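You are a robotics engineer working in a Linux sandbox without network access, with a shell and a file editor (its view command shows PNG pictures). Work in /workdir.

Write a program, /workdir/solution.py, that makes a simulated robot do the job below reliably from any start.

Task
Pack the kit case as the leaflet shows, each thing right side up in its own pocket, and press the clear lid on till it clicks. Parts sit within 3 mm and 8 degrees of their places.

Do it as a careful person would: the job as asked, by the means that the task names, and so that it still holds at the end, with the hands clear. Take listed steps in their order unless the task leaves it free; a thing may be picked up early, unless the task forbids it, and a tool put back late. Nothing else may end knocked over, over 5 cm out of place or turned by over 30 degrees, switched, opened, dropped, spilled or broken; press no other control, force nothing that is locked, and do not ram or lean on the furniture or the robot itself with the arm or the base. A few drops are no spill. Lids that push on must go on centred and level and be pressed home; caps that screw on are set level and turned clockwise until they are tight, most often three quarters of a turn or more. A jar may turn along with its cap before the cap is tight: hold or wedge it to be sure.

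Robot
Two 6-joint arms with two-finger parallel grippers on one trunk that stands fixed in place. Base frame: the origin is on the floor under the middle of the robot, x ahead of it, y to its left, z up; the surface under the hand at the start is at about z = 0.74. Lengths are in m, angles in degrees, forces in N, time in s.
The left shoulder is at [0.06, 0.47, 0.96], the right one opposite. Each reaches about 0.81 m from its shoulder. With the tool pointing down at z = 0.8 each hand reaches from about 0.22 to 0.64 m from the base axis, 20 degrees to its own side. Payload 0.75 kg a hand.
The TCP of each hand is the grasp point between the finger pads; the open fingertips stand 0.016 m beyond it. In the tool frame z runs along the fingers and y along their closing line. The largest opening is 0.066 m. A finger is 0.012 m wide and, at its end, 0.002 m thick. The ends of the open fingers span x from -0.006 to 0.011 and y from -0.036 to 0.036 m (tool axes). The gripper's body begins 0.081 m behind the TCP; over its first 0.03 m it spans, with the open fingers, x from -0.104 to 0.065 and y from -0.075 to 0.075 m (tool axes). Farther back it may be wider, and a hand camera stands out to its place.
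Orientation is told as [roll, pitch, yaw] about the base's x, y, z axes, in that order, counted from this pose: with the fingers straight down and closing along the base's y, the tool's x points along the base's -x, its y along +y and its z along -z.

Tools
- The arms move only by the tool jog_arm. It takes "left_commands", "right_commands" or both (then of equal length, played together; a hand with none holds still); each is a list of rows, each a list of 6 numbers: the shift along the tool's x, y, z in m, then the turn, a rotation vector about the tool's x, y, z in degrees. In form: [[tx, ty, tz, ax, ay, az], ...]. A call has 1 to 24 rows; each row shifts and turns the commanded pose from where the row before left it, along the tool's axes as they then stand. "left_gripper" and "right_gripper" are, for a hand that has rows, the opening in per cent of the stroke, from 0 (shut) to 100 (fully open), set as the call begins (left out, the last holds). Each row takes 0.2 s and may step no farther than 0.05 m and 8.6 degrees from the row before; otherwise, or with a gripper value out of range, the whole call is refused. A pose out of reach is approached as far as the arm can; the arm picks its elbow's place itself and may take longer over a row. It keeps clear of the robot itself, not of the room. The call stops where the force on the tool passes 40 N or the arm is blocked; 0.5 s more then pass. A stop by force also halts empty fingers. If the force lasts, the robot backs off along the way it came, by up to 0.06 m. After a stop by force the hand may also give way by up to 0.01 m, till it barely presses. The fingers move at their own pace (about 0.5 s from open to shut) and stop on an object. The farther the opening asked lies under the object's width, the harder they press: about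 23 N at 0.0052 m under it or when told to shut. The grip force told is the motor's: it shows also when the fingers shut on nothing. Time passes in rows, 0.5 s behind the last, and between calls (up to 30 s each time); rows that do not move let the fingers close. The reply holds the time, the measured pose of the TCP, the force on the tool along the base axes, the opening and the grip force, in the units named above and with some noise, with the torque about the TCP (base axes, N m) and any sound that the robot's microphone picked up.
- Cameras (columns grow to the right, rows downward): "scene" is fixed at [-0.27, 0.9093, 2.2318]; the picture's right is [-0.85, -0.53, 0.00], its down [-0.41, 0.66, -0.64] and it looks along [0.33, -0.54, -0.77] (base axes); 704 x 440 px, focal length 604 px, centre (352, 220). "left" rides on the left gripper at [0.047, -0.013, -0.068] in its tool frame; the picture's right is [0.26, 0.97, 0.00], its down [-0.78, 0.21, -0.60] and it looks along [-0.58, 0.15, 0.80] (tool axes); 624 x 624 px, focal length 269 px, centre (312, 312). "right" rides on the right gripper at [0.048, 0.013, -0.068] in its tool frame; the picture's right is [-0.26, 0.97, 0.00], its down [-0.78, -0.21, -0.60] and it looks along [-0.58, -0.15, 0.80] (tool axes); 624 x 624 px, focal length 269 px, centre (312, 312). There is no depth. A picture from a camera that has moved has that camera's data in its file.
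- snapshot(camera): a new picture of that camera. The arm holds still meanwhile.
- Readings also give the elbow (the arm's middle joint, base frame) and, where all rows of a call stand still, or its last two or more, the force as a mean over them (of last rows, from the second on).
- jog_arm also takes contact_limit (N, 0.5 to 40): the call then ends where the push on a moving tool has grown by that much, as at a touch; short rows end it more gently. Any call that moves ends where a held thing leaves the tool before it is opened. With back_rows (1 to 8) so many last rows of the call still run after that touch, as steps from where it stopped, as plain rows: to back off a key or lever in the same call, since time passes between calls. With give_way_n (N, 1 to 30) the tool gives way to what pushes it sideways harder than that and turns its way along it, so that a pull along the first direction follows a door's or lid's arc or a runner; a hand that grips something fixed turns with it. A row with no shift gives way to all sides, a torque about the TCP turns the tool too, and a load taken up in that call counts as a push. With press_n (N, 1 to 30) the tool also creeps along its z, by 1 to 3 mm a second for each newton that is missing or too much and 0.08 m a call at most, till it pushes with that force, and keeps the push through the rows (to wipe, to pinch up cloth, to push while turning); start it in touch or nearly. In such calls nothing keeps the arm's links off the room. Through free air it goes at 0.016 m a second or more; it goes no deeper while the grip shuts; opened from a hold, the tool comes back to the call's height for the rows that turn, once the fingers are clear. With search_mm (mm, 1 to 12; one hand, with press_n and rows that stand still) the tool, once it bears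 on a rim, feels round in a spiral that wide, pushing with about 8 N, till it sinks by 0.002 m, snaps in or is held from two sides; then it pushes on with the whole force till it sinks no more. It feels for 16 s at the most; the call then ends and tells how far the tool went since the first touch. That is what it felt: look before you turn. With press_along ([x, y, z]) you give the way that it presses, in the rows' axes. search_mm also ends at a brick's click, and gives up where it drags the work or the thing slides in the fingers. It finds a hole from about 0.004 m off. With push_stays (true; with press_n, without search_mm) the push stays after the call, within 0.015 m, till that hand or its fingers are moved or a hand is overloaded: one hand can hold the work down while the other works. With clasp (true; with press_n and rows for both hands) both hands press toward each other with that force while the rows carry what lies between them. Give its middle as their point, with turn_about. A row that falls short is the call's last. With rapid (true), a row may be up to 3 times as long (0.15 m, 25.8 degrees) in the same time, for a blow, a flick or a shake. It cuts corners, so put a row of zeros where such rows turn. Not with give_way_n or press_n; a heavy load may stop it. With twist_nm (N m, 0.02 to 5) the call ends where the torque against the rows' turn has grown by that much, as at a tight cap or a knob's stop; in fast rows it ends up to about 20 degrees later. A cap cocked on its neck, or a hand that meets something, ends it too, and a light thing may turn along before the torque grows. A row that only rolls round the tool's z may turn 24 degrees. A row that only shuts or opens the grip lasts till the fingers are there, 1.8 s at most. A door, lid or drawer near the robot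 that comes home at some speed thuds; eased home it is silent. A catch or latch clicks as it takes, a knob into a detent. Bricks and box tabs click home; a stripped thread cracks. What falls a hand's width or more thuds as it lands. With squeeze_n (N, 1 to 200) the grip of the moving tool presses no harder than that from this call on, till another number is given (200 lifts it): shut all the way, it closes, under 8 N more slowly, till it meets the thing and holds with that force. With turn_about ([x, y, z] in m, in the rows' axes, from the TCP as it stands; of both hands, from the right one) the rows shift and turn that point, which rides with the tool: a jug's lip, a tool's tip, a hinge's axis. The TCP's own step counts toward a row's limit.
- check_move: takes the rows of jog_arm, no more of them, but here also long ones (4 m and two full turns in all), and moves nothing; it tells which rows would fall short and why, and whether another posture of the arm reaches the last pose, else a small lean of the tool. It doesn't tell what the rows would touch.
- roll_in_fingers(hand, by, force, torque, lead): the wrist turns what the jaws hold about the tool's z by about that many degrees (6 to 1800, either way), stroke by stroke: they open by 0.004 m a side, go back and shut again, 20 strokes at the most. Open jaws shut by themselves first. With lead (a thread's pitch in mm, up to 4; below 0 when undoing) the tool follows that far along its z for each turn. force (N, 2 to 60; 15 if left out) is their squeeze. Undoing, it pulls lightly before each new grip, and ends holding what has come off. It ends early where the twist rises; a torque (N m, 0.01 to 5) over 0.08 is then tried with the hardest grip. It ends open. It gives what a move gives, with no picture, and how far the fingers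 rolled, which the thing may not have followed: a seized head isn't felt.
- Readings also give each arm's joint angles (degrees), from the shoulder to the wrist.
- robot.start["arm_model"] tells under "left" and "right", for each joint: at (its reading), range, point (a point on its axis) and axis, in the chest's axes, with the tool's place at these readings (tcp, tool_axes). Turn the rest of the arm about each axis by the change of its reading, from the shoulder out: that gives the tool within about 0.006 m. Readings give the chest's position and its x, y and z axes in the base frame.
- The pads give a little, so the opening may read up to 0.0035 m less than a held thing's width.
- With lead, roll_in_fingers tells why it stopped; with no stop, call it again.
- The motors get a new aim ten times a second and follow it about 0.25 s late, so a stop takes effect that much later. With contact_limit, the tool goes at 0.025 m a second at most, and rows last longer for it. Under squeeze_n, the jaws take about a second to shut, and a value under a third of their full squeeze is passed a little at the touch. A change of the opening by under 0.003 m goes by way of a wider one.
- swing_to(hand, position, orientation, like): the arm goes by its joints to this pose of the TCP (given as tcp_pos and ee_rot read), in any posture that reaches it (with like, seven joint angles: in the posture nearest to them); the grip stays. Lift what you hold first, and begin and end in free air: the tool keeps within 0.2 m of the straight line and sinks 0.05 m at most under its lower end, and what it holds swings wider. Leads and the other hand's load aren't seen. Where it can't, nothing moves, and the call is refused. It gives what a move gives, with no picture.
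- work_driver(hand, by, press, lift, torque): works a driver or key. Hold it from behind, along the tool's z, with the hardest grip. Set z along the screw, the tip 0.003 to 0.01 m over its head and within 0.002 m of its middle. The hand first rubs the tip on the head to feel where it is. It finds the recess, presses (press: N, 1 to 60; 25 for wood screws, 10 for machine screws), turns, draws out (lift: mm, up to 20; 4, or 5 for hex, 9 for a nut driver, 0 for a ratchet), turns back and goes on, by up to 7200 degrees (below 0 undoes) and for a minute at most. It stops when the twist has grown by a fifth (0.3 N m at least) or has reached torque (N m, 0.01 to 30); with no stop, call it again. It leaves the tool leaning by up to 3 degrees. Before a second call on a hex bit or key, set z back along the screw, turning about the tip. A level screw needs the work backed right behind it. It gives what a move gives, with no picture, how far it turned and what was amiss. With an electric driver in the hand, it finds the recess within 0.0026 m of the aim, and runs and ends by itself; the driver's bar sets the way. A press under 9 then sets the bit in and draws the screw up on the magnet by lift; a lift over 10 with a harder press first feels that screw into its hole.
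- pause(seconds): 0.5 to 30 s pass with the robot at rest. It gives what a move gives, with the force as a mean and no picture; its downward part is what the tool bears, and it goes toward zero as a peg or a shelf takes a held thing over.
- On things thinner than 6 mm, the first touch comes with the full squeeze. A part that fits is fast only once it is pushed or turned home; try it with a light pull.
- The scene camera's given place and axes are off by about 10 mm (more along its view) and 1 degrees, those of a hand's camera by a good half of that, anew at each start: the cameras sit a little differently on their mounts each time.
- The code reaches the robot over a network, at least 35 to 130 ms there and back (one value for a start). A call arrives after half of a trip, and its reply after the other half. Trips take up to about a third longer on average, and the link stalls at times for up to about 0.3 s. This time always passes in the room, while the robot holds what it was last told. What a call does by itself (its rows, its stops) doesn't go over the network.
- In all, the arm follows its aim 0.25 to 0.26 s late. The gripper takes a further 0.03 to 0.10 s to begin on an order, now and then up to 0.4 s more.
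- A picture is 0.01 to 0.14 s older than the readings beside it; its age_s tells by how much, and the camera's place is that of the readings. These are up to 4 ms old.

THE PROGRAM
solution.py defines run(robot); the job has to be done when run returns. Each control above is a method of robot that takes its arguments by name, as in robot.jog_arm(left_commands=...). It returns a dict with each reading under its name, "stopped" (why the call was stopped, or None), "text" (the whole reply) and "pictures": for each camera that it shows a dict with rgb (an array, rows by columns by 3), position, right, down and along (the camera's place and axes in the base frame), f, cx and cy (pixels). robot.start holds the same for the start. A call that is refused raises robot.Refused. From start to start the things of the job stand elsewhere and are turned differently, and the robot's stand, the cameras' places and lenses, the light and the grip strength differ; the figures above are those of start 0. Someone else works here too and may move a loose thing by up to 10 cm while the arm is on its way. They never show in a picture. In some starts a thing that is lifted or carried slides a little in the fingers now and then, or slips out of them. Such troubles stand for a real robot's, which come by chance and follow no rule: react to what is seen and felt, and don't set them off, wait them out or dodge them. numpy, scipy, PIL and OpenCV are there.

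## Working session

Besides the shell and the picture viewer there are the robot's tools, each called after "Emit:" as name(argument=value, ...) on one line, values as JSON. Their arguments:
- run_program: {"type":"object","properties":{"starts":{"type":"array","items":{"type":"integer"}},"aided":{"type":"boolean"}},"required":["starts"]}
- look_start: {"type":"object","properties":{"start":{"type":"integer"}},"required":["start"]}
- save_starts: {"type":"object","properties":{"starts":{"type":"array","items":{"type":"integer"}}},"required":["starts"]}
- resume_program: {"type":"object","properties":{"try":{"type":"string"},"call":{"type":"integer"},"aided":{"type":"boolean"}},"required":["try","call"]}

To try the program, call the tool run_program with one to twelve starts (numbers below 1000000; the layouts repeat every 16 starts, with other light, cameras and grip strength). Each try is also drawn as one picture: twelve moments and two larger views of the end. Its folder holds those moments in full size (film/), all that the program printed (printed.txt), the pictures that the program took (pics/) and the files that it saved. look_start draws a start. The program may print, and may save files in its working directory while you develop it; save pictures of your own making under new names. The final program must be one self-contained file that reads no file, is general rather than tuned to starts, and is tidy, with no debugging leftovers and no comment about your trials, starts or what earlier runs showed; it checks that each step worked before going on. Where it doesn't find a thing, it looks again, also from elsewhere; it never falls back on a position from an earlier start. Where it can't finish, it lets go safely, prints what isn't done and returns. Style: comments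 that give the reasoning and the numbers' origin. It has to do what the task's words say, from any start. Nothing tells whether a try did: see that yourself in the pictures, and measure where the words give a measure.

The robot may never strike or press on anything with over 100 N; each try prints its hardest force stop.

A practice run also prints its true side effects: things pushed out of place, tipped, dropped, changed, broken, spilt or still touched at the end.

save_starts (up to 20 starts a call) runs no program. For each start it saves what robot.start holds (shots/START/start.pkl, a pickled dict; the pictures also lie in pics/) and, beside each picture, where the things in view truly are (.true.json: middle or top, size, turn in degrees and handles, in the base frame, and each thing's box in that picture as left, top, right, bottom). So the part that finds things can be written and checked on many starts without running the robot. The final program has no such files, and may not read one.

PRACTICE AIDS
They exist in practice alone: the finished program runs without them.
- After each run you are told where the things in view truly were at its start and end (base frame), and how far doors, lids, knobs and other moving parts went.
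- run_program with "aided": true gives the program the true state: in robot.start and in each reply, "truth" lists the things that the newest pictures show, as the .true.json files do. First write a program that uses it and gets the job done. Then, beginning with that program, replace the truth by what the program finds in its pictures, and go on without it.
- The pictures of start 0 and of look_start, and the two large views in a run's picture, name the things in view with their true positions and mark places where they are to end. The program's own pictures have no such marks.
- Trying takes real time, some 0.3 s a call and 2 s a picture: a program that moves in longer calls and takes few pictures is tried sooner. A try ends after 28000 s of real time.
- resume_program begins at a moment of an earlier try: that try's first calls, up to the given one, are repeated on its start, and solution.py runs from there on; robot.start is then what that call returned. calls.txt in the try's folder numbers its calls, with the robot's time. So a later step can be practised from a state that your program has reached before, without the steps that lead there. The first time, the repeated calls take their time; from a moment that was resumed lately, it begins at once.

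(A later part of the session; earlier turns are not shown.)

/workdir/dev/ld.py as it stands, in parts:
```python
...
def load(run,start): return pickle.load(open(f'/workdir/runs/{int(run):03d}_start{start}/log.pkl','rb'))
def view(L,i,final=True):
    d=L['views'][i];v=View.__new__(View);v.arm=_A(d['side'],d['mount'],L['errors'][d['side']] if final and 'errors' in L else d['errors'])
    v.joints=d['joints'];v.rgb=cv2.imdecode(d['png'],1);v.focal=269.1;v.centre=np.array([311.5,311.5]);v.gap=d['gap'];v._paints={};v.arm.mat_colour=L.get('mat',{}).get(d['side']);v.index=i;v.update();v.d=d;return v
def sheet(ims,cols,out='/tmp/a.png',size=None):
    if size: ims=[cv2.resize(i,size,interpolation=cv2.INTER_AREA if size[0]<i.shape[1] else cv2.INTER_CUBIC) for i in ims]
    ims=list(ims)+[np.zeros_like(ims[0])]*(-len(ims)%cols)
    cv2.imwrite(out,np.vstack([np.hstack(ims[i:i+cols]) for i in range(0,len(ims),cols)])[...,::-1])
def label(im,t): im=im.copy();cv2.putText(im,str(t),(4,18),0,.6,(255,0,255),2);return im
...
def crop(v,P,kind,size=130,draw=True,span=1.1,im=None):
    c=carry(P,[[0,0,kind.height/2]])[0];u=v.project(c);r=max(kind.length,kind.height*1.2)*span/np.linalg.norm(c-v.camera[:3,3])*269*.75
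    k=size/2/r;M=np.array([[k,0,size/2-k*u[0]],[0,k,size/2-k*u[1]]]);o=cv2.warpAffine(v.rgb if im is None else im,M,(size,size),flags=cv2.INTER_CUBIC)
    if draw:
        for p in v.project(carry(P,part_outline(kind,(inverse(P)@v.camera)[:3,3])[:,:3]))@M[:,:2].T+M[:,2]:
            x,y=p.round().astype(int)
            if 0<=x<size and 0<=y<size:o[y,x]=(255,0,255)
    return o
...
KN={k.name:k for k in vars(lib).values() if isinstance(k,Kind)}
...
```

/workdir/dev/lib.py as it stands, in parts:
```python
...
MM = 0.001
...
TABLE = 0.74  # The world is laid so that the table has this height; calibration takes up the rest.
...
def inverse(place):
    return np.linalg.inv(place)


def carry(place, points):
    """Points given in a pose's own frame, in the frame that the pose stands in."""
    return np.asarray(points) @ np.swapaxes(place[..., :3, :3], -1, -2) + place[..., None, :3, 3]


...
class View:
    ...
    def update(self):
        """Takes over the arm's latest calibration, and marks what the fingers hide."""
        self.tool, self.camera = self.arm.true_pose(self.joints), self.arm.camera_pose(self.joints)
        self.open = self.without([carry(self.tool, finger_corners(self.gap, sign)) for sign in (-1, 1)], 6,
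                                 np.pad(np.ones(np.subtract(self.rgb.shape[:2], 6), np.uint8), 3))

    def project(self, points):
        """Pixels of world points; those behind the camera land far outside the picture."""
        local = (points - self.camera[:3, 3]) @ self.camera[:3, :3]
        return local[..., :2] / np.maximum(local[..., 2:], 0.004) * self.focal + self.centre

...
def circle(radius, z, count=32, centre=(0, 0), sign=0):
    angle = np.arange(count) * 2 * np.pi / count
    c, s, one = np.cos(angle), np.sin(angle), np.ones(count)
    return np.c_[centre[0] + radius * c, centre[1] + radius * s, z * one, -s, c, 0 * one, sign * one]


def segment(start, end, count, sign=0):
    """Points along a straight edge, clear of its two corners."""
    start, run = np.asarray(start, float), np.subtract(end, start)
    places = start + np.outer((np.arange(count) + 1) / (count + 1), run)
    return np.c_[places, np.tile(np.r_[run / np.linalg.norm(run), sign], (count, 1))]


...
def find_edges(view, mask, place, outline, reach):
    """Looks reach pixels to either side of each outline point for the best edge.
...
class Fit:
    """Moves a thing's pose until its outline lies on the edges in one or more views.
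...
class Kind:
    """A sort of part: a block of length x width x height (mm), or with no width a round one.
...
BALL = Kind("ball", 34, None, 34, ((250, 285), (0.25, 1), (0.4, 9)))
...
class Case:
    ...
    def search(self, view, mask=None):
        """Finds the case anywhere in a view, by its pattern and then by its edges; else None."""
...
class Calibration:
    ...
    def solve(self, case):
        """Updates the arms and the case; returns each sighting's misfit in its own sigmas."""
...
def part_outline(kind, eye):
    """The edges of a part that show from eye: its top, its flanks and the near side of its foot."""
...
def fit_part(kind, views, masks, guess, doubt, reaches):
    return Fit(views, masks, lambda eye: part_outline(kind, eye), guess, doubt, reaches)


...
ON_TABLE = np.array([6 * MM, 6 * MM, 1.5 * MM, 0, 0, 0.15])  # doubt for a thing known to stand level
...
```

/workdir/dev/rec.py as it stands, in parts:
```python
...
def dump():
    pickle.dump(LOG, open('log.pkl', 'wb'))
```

View /tmp/a.png

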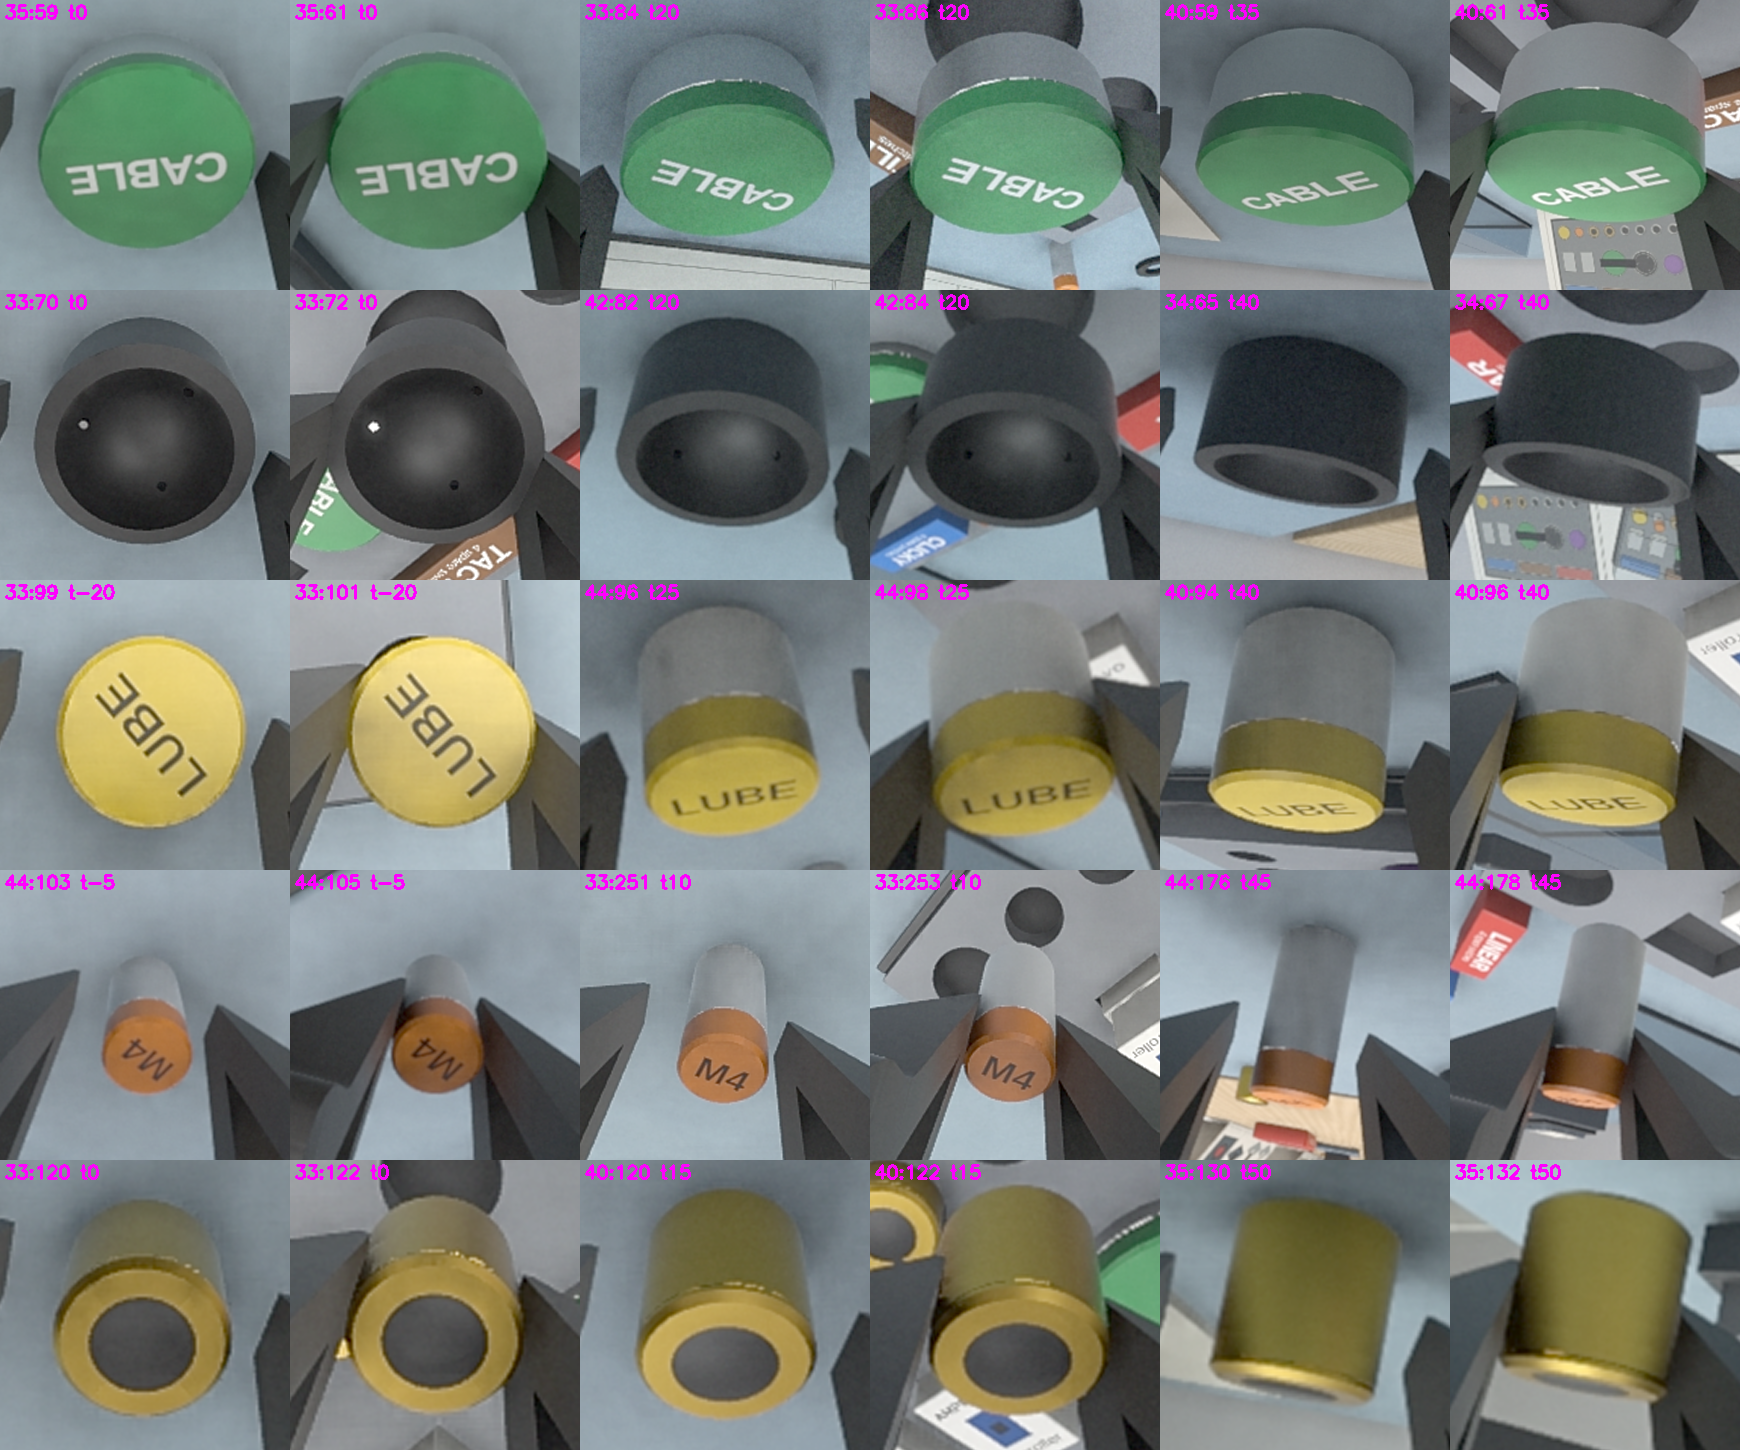

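```bash
cd /workdir/dev && cat > t23.py <<'E'
# collects small picture sets per kind into one pickle, for fast offline work
from ld import *
import re
D=[]
for f in sorted(glob.glob('/workdir/runs/01[378]_start*/notes.txt')):
    run,s=re.findall(r'(\d+)_start(\d+)',f)[0];L=load(run,s);cur=None
    lines=open(f).read().split('\n')
    for n,l in enumerate(lines):
        if ' tilt ' in l and not l.startswith(' '):
            cur=dict(run=int(run),s=int(s),kind=l.split(' left ')[0].split(' right ')[0],tilt=int(l.split('tilt ')[1].split()[0]),relay='relay' in l,sight=[],held=None,hand=[],lines=[]);D.append(cur)
        if cur is None: continue
        cur['lines'].append(l)
        for key,pat in (('sight',r'sight (\d+)'),('hand',r'hand (\d+)')):
            m=re.search(pat,l)
            if m: cur[key].append(int(m.group(1)))
        m=re.search(r'held (\d+)',l)
        if m: cur['held']=int(m.group(1))
    for c in D:
        if (c['run'],c['s'])==(int(run),int(s)) and c['held'] is not None:
            ids=c['sight']+[c['held']]+c['hand']
            c['L']=dict(views={i:L['views'][i] for i in ids},errors=L['errors'],mat=L['mat'])
D=[c for c in D if 'L' in c]
import os;os.makedirs('/workdir/dev/data',exist_ok=True)
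for k in set(c['kind'] for c in D):
    pickle.dump([c for c in D if c['kind']==k],open(f'/workdir/dev/data/{k}.pkl','wb'));print(k,sum(c['kind']==k for c in D))
E
python t23.py; du -sh data; df -h /workdir | tail -1
```

```text
red switch box 9
controller pack 15
ball 7
tenting leg 20
lid 3
lube pot 5
blue switch box 6
screw vial 9
ball seat 6
cable tin 9
knob 14
brown switch box 9
399M	data
/dev/vda        252G  5.2G   77G   7% /
```

```bash
cd /workdir/dev && cat > t24.py <<'E'
# lathe model: fit its numbers
from ld import *
def lathe(P, eye, R, H):
    """returns list of (name, outline)"""
    b,cap,ring,rb=P['bevel'],P['cap'],P['ring'],P['body']
    n=48
    top,sh=circle(R-b,H,n),circle(R,H-b,n)
    out=np.c_[top[:,4],-top[:,3]]
    ray=eye-sh[:,:3];ray/=np.linalg.norm(ray,axis=1,keepdims=True)
    face=(ray[:,:2]*out).sum(1);bev=face+ray[:,2]>0
    E=[('top',top[~bev]),('shoulder',sh[bev&(face<0)])]
    if P['crease']: E.append(('crease',circle(R-P['cb'],H,n)[face>0.1]))
    if cap: E.append(('cap',circle(R,H-cap,n)[face*(cap-b)>.8*MM]))
    E.append(('foot',circle(rb,P['fz'],n)[face*(H-cap)>1.5*MM]))
    if ring: E.append(('ring',circle(ring,H,32)))
    away=np.hypot(*eye[:2])
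    if away>R+.15*eye[2]:
        for a in np.arctan2(eye[1],eye[0])+np.array([-1,1])*np.arccos(R/away):
            u=np.array([np.cos(a),np.sin(a)])
            E.append(('flank',segment([*(rb*u),0],[*(rb*u),H-cap],8)))
            if cap>5*MM: E.append(('capflank',segment([*(R*u),H-cap],[*(R*u),H-b],3)))
    return E
G={'cable tin':dict(bevel=1,cap=8,ring=0,crease=0),'ball seat':dict(bevel=0.01,cap=0,ring=18,crease=1),'lube pot':dict(bevel=1,cap=8,ring=0,crease=0),
   'screw vial':dict(bevel=1,cap=9,ring=0,crease=0),'knob':dict(bevel=1.1,cap=0,ring=6.3,crease=1),'tenting leg':dict(bevel=1,cap=4,ring=0,crease=0)}
if __name__=='__main__':
  for name in sys.argv[1:] or G:
    k=KN[name];D=pickle.load(open(f'data/{name}.pkl','rb'))
    P={a:(v*MM if a!='crease' else v) for a,v in G[name].items()};P.update(body=k.length/2,fz=0,cb=P['bevel'],R=k.length/2,H=k.height)
    S=[]
    for c in D:
        vs=[view(c['L'],i) for i in c['sight'][-2:]];S.append([vs,vs[1].d['state']['part'][1],c['tilt']])
    free=['body','fz']+[a for a in('cap','ring') if P[a]]+(['bevel'] if name!='ball seat' else [])+(['cb'] if P['crease'] else [])+['R']
    for it in range(6):
        A=np.zeros((len(free),)*2);bb=np.zeros(len(free));res={}
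        for s in S:
            vs,pl,t=s
            f=Fit(vs,[v.open for v in vs],lambda e:np.vstack([o for _,o in lathe(P,e,P['R'],P['H'])]),pl,ON_TABLE*[1,1,1,1,1,0],(4,3,2,2));s[1]=pl=f.place
            J=[];r=[];w=[]
            for v in vs:
                eye=(inverse(pl)@v.camera)[:3,3];E=lathe(P,eye,P['R'],P['H'])
                for gi,(g,o) in enumerate(E):
                    if not len(o): continue
                    pts,nr,off,con=find_edges(v,v.open,pl,o,2)
                    if not len(off): continue
                    loc=carry(inverse(pl),pts);rad=np.c_[loc[:,:2]/np.linalg.norm(loc[:,:2],axis=1,keepdims=True),0*off];up=np.array([0,0,1.])
                    d=lambda dv:((v.project(carry(pl,loc+1e-5*dv))-v.project(pts))*nr).sum(1)/1e-5
                    dr,dz=d(rad),d(up)
                    col=dict(body=dr*(g in('foot','flank')),fz=dz*(g=='foot'),cap=-dz*(g=='cap'),ring=dr*(g=='ring'),bevel=-dr*(g=='top')-dz*(g=='shoulder'),cb=-dr*(g=='crease'),R=dr*(g in('top','shoulder','crease','cap','capflank')))
                    J.append(np.c_[np.array([col[a] for a in free]).T,d(np.array([1.,0,0])),d(np.array([0,1.,0])),dz]);r.append(off);w.append((con>.06)/(1+(off/.7)**2)**2)
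                    if v is vs[1]: res.setdefault(g,[]).append((off*np.sign(dr+1e-9*(g!='x')),con))
            J,r,w=np.vstack(J),np.concatenate(r),np.concatenate(w);N=J.T@(J*w[:,None])/.5**2;y=J.T@(w*r)/.5**2;n=len(free);N[-1,-1]+=1/(1*MM)**2;y[-1]-=(pl[2,3]-TABLE)/(1*MM)**2
            K=N[:n,n:]@np.linalg.inv(N[n:,n:]);A+=N[:n,:n]-K@N[n:,:n];bb+=y[:n]-K@y[n:]
        dx=np.linalg.solve(A+np.eye(n)/(1*MM)**2,bb)
        for a,x in zip(free,dx):P[a]+=x
    print(name,{a:round(P[a]/MM,2) for a in free},'z',np.array([(s[1][2,3]-TABLE)/MM for s in S]))
    for g,l in res.items():
        o=np.concatenate([a for a,_ in l]);c=np.concatenate([a for _,a in l]);good=c>.06
        print('   %-9s n %4d clear %.2f hit %.2f mean %.2f sd %.2f contrast %.2f'%(g,len(o),good.mean(),(good&(abs(o)<1)).mean(),np.median(o[good]),1.48*np.median(abs(o[good]-np.median(o[good]))),np.median(c)))
E
python t24.py
```

```text
cable tin {'body': np.float64(24.91), 'fz': np.float64(0.98), 'cap': np.float64(7.85), 'bevel': np.float64(1.2), 'R': np.float64(24.8)} z [ 1.22  0.51 -0.43  1.13  1.32  0.7   1.36  1.16  1.19]
   top       n  149 clear 1.00 hit 0.99 mean 0.02 sd 0.16 contrast 0.24
   shoulder  n   91 clear 1.00 hit 1.00 mean -0.01 sd 0.22 contrast 0.27
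   cap       n  143 clear 1.00 hit 0.92 mean 0.04 sd 0.53 contrast 0.30
   foot      n  148 clear 0.80 hit 0.79 mean -0.04 sd 0.25 contrast 0.11
   flank     n  144 clear 0.81 hit 0.71 mean -0.00 sd 0.30 contrast 0.14
   capflank  n   47 clear 1.00 hit 0.98 mean -0.07 sd 0.42 contrast 0.37
ball seat {'body': np.float64(21.87), 'fz': np.float64(0.87), 'ring': np.float64(17.86), 'cb': np.float64(-0.15), 'R': np.float64(21.9)} z [ 0.78  0.55 -0.17  1.14  0.23  0.23]
   shoulder  n   72 clear 1.00 hit 1.00 mean 0.04 sd 0.18 contrast 0.54
   crease    n   98 clear 0.89 hit 0.82 mean 0.11 sd 0.37 contrast 0.24
   foot      n  100 clear 1.00 hit 1.00 mean 0.07 sd 0.51 contrast 0.35
   ring      n  192 clear 0.98 hit 0.94 mean 0.02 sd 0.21 contrast 0.37
   flank     n   94 clear 0.99 hit 0.88 mean 0.02 sd 0.29 contrast 0.30
   top       n   89 clear 1.00 hit 0.99 mean 0.01 sd 0.16 contrast 0.49
lube pot {'body': np.float64(14.12), 'fz': np.float64(0.5), 'cap': np.float64(9.0), 'bevel': np.float64(1.17), 'R': np.float64(13.98)} z [ 0.6  -0.1   0.54  0.69 -0.32]
   shoulder  n   83 clear 1.00 hit 1.00 mean 0.04 sd 0.15 contrast 0.27
   top       n   69 clear 1.00 hit 1.00 mean 0.04 sd 0.13 contrast 0.19
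   cap       n   75 clear 0.99 hit 0.84 mean 0.22 sd 0.59 contrast 0.24
   foot      n   79 clear 0.90 hit 0.77 mean -0.15 sd 0.69 contrast 0.18
   flank     n   64 clear 0.91 hit 0.70 mean -0.23 sd 0.68 contrast 0.16
   capflank  n   23 clear 1.00 hit 0.96 mean 0.27 sd 0.29 contrast 0.39
screw vial {'body': np.float64(9.48), 'fz': np.float64(0.72), 'cap': np.float64(9.75), 'bevel': np.float64(0.98), 'R': np.float64(9.42)} z [ 0.69  0.41 -1.09  0.19  0.52  0.07  0.02  0.8   0.12]
   top       n   87 clear 0.94 hit 0.72 mean 0.06 sd 0.23 contrast 0.23
   shoulder  n  144 clear 0.98 hit 0.94 mean -0.02 sd 0.33 contrast 0.33
   cap       n  174 clear 0.91 hit 0.76 mean 0.13 sd 0.53 contrast 0.26
   foot      n  186 clear 0.66 hit 0.56 mean -0.10 sd 0.47 contrast 0.07
   flank     n  144 clear 0.97 hit 0.84 mean -0.04 sd 0.63 contrast 0.17
   capflank  n   47 clear 1.00 hit 0.98 mean 0.08 sd 0.44 contrast 0.44
knob {'body': np.float64(10.76), 'fz': np.float64(0.85), 'ring': np.float64(6.42), 'bevel': np.float64(1.01), 'cb': np.float64(0.88), 'R': np.float64(10.84)} z [ 1.23  1.55 -0.25  0.77 -0.51  0.49  0.95  1.47  0.55  1.13  1.31  1.52  1.29  0.72]
   shoulder  n  238 clear 1.00 hit 0.91 mean -0.10 sd 0.37 contrast 0.27
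   crease    n  265 clear 0.88 hit 0.85 mean -0.02 sd 0.39 contrast 0.27
   foot      n  272 clear 0.97 hit 0.91 mean -0.04 sd 0.47 contrast 0.15
   ring      n  448 clear 1.00 hit 0.98 mean 0.01 sd 0.20 contrast 0.53
   flank     n  224 clear 0.98 hit 0.84 mean -0.09 sd 0.66 contrast 0.22
   top       n  133 clear 1.00 hit 0.89 mean 0.12 sd 0.38 contrast 0.27
tenting leg {'body': np.float64(7.99), 'fz': np.float64(0.97), 'cap': np.float64(3.63), 'bevel': np.float64(0.97), 'R': np.float64(7.87)} z [ 0.8   1.17  0.84  0.66  0.87 -1.48  0.96 -0.3   0.61 -0.31  0.86  0.68  0.65  0.48 -0.17  0.29  0.27 -0.52  1.49 -0.36]
   shoulder  n  384 clear 1.00 hit 0.99 mean 0.00 sd 0.11 contrast 0.75
   cap       n  286 clear 1.00 hit 0.98 mean 0.06 sd 0.30 contrast 0.79
   foot      n  414 clear 0.50 hit 0.50 mean -0.06 sd 0.20 contrast 0.06
   flank     n  317 clear 0.72 hit 0.69 mean 0.03 sd 0.32 contrast 0.11
   top       n  120 clear 1.00 hit 1.00 mean 0.02 sd 0.10 contrast 0.73
```

```bash
cd /workdir/dev && cat > t25.py <<'E'
from ld import *
# boxes: residual per edge group after pose fit; plus a view
ims=[]
for name in ('red switch box','brown switch box','blue switch box','controller pack','ball'):
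    k=KN[name];D=pickle.load(open(f'data/{name}.pkl','rb'));rows=[]
    for c in D:
        vs=[view(c['L'],i) for i in c['sight'][-2:]];pl=vs[1].d['state']['part'][1]
        best=None
        def res(x):
            kk=Kind(name,k.length/MM+x[0],None if k.round else k.width/MM+x[1],k.height/MM+x[2],None)
            return kk
        f=fit_part(k,vs,[v.open for v in vs],pl,ON_TABLE*[1,1,1,1,1,not k.round],(4,3,2,2));pl=f.place
        v=vs[1];eye=(inverse(pl)@v.camera)[:3,3];o=part_outline(k,eye)
        pts,nr,off,con=find_edges(v,v.open,pl,o,2);loc=carry(inverse(pl),pts)
        outw=np.sign(((v.project(pts)-v.project(carry(pl,[[0,0,k.height/2]])))*nr).sum(1));off=off*outw
        if k is BALL: print(name,c['s'],c['tilt'],'z %.1f'%((pl[2,3]-TABLE)/MM),f.share,np.median(off));continue
        sx=np.sign(eye[0]);g={'foot':loc[:,2]<1e-4,'vert':(loc[:,2]>1e-4)&(loc[:,2]<k.height-1e-4),'near':(loc[:,2]>k.height-1e-4)&(loc[:,0]*sx>k.length/2-1e-4),'far':(loc[:,2]>k.height-1e-4)&(loc[:,0]*sx<-k.length/2+1e-4),'side':(loc[:,2]>k.height-1e-4)&(abs(loc[:,1])>k.width/2-1e-4)}
        print(name,c['s'],c['tilt'],'z %.1f'%((pl[2,3]-TABLE)/MM),'share %.2f'%f.share,' '.join('%s %.2f/%.2f'%(a,np.median(off[m]),np.median(con[m])) for a,m in g.items() if m.any()))
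        if len(rows)<3 and c['run']>=17: rows.append(label(crop(v,pl,k,400,span=.95,draw=False,im=(255*(v.rgb/255.)**.7).astype(np.uint8)),f"{c['s']} t{c['tilt']}"))
    ims+=rows
sheet(ims,4)
E
python t25.py
```

```text
red switch box 33 -5 z 0.2 share 0.76 near -0.02/0.47 far 0.02/0.39 side -0.23/0.30
red switch box 33 10 z -0.3 share 0.91 foot -1.07/0.39 vert -0.91/0.42 near 0.02/0.21 far 0.86/0.36 side 0.03/0.34
red switch box 34 15 z 1.7 share 0.54 foot -0.66/0.02 vert -0.03/0.05 near -0.60/0.02 far -0.04/0.27 side -0.16/0.32
red switch box 35 0 z 0.5 share 0.93 near 0.04/0.28 far 0.17/0.49 side -0.37/0.28
red switch box 38 40 z -0.2 share 0.86 foot -2.07/0.32 vert 0.46/0.53 near 1.30/0.34 far 1.25/0.97 side 0.17/0.36
red switch box 40 25 z -0.5 share 0.85 foot 0.02/0.23 vert -0.41/0.21 near 0.27/0.08 far 1.16/0.34 side 0.00/0.29
red switch box 42 10 z -1.2 share 0.87 foot 0.09/0.34 vert -0.38/0.34 near -0.03/0.13 far 0.96/0.32 side -0.01/0.33
red switch box 44 10 z -0.1 share 0.93 foot -0.98/0.31 vert -0.77/0.27 near 0.90/0.16 far 0.87/0.68 side 0.15/0.28
red switch box 45 -25 z 0.3 share 0.96 near 0.02/0.31 far -0.14/0.30 side 0.60/0.31
brown switch box 33 -25 z -0.1 share 0.74 near 0.23/0.35 far -0.05/0.34 side -0.48/0.28
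brown switch box 34 0 z -1.3 share 0.86 near -0.11/0.13 far 1.79/0.33 side -0.16/0.31
brown switch box 35 10 z 0.6 share 0.91 foot 0.05/0.57 vert -0.57/0.42 near -0.65/0.13 far 0.61/0.49 side 0.04/0.35
brown switch box 40 -30 z -0.1 share 0.81 near -0.08/0.40 far 0.08/0.34 side -0.26/0.27
brown switch box 42 0 z -0.2 share 0.93 near 0.07/0.13 far 0.78/0.32 side -0.11/0.29
brown switch box 44 10 z -0.2 share 0.93 foot -0.07/0.39 vert -0.36/0.34 near -1.14/0.14 far 0.41/0.30 side -0.08/0.28
brown switch box 45 5 z 0.5 share 0.75 near -0.26/0.11 far 0.00/0.33 side 0.39/0.38
brown switch box 33 -25 z -0.2 share 0.86 near -0.03/0.35 far 0.15/0.34 side -0.60/0.30
brown switch box 44 10 z 0.1 share 0.96 foot 0.45/0.38 vert -0.16/0.33 near -0.48/0.15 far -0.07/0.30 side 0.02/0.30
blue switch box 33 5 z -0.3 share 0.85 foot -0.11/0.27 vert -0.15/0.24 near 0.78/0.20 far 1.09/0.25 side -0.05/0.27
blue switch box 34 -10 z -0.2 share 0.88 near 0.03/0.17 far 0.15/0.15 side -0.28/0.25
blue switch box 35 -25 z 0.5 share 0.69 near 0.15/0.23 far 0.11/0.17 side -0.47/0.23
blue switch box 40 15 z -1.2 share 0.85 foot -0.30/0.36 vert 0.24/0.30 near 2.02/0.14 far 0.98/0.28 side -0.05/0.32
blue switch box 42 -5 z -0.3 share 0.91 near 0.05/0.25 far 0.37/0.26 side -0.24/0.24
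blue switch box 44 -5 z -0.4 share 0.80 near 0.06/0.16 far 0.32/0.19 side -0.14/0.25
controller pack 33 0 z -0.6 share 0.82 foot -1.02/0.07 vert 0.17/0.10 near -0.02/0.32 far 0.35/0.10 side -0.45/0.28
controller pack 33 -5 z -0.7 share 0.96 foot -0.38/0.11 vert -0.47/0.12 near 0.08/0.23 far 0.55/0.31 side -0.14/0.38
controller pack 34 0 z -0.7 share 0.92 foot -0.82/0.11 vert -0.34/0.19 near 0.45/0.26 far 0.12/0.32 side -0.83/0.37
controller pack 34 0 z -0.5 share 0.80 foot -0.75/0.05 vert 0.03/0.08 near 0.69/0.28 far -0.02/0.20 side -0.29/0.28
controller pack 35 10 z -0.3 share 0.84 foot -0.03/0.19 vert 0.12/0.30 near 1.90/0.23 far 0.09/0.29 side -0.06/0.28
controller pack 35 -30 z -0.5 share 1.00 near -0.14/0.56 far 0.05/0.41 side -0.27/0.45
controller pack 40 0 z -0.2 share 0.78 foot -1.34/0.08 vert -0.37/0.23 near 0.32/0.29 far 0.13/0.23 side -0.43/0.32
controller pack 40 0 z -0.7 share 0.81 foot -0.65/0.15 vert -0.24/0.22 near 0.78/0.25 far 0.25/0.90 side -0.19/0.44
controller pack 42 -5 z -0.2 share 0.78 foot -0.34/0.05 vert -0.10/0.06 near 0.33/0.35 far 0.01/0.19 side -0.47/0.31
controller pack 42 -5 z -0.8 share 0.90 foot 0.09/0.13 vert -0.39/0.10 near 0.93/0.39 far 0.16/0.16 side -0.19/0.33
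controller pack 44 -5 z -0.9 share 0.82 foot -0.44/0.07 vert -0.79/0.07 near -0.06/0.30 far 1.10/0.28 side -0.24/0.28
controller pack 44 -5 z -0.7 share 0.92 foot -0.10/0.04 vert -0.45/0.11 near 0.51/0.23 far 0.06/0.26 side -0.11/0.34
controller pack 33 0 z -0.3 share 0.83 foot -0.56/0.06 vert -0.37/0.15 near 0.48/0.31 far -0.00/0.12 side -0.44/0.27
controller pack 33 0 z -0.4 share 0.93 foot -0.89/0.14 vert -0.74/0.19 near -0.05/0.23 far 0.35/0.28 side -0.03/0.33
controller pack 44 -5 z -0.3 share 0.90 foot -0.59/0.06 vert -0.70/0.06 near 0.11/0.29 far 0.09/0.23 side -0.36/0.29
ball 33 0 z -0.5 0.8125 0.06128421796639075
ball 34 10 z -0.5 0.8645833333333334 -0.17005230689612377
ball 34 25 z 0.8 0.8085106382978723 -0.26540336936538
ball 35 30 z -1.3 0.8736842105263158 0.1277038706274306
ball 40 10 z -0.2 0.8421052631578947 0.024975000736779485
ball 42 10 z -0.3 0.75 -0.17715325840205742
ball 44 10 z -0.8 0.7916666666666666 0.052910736866480235
```

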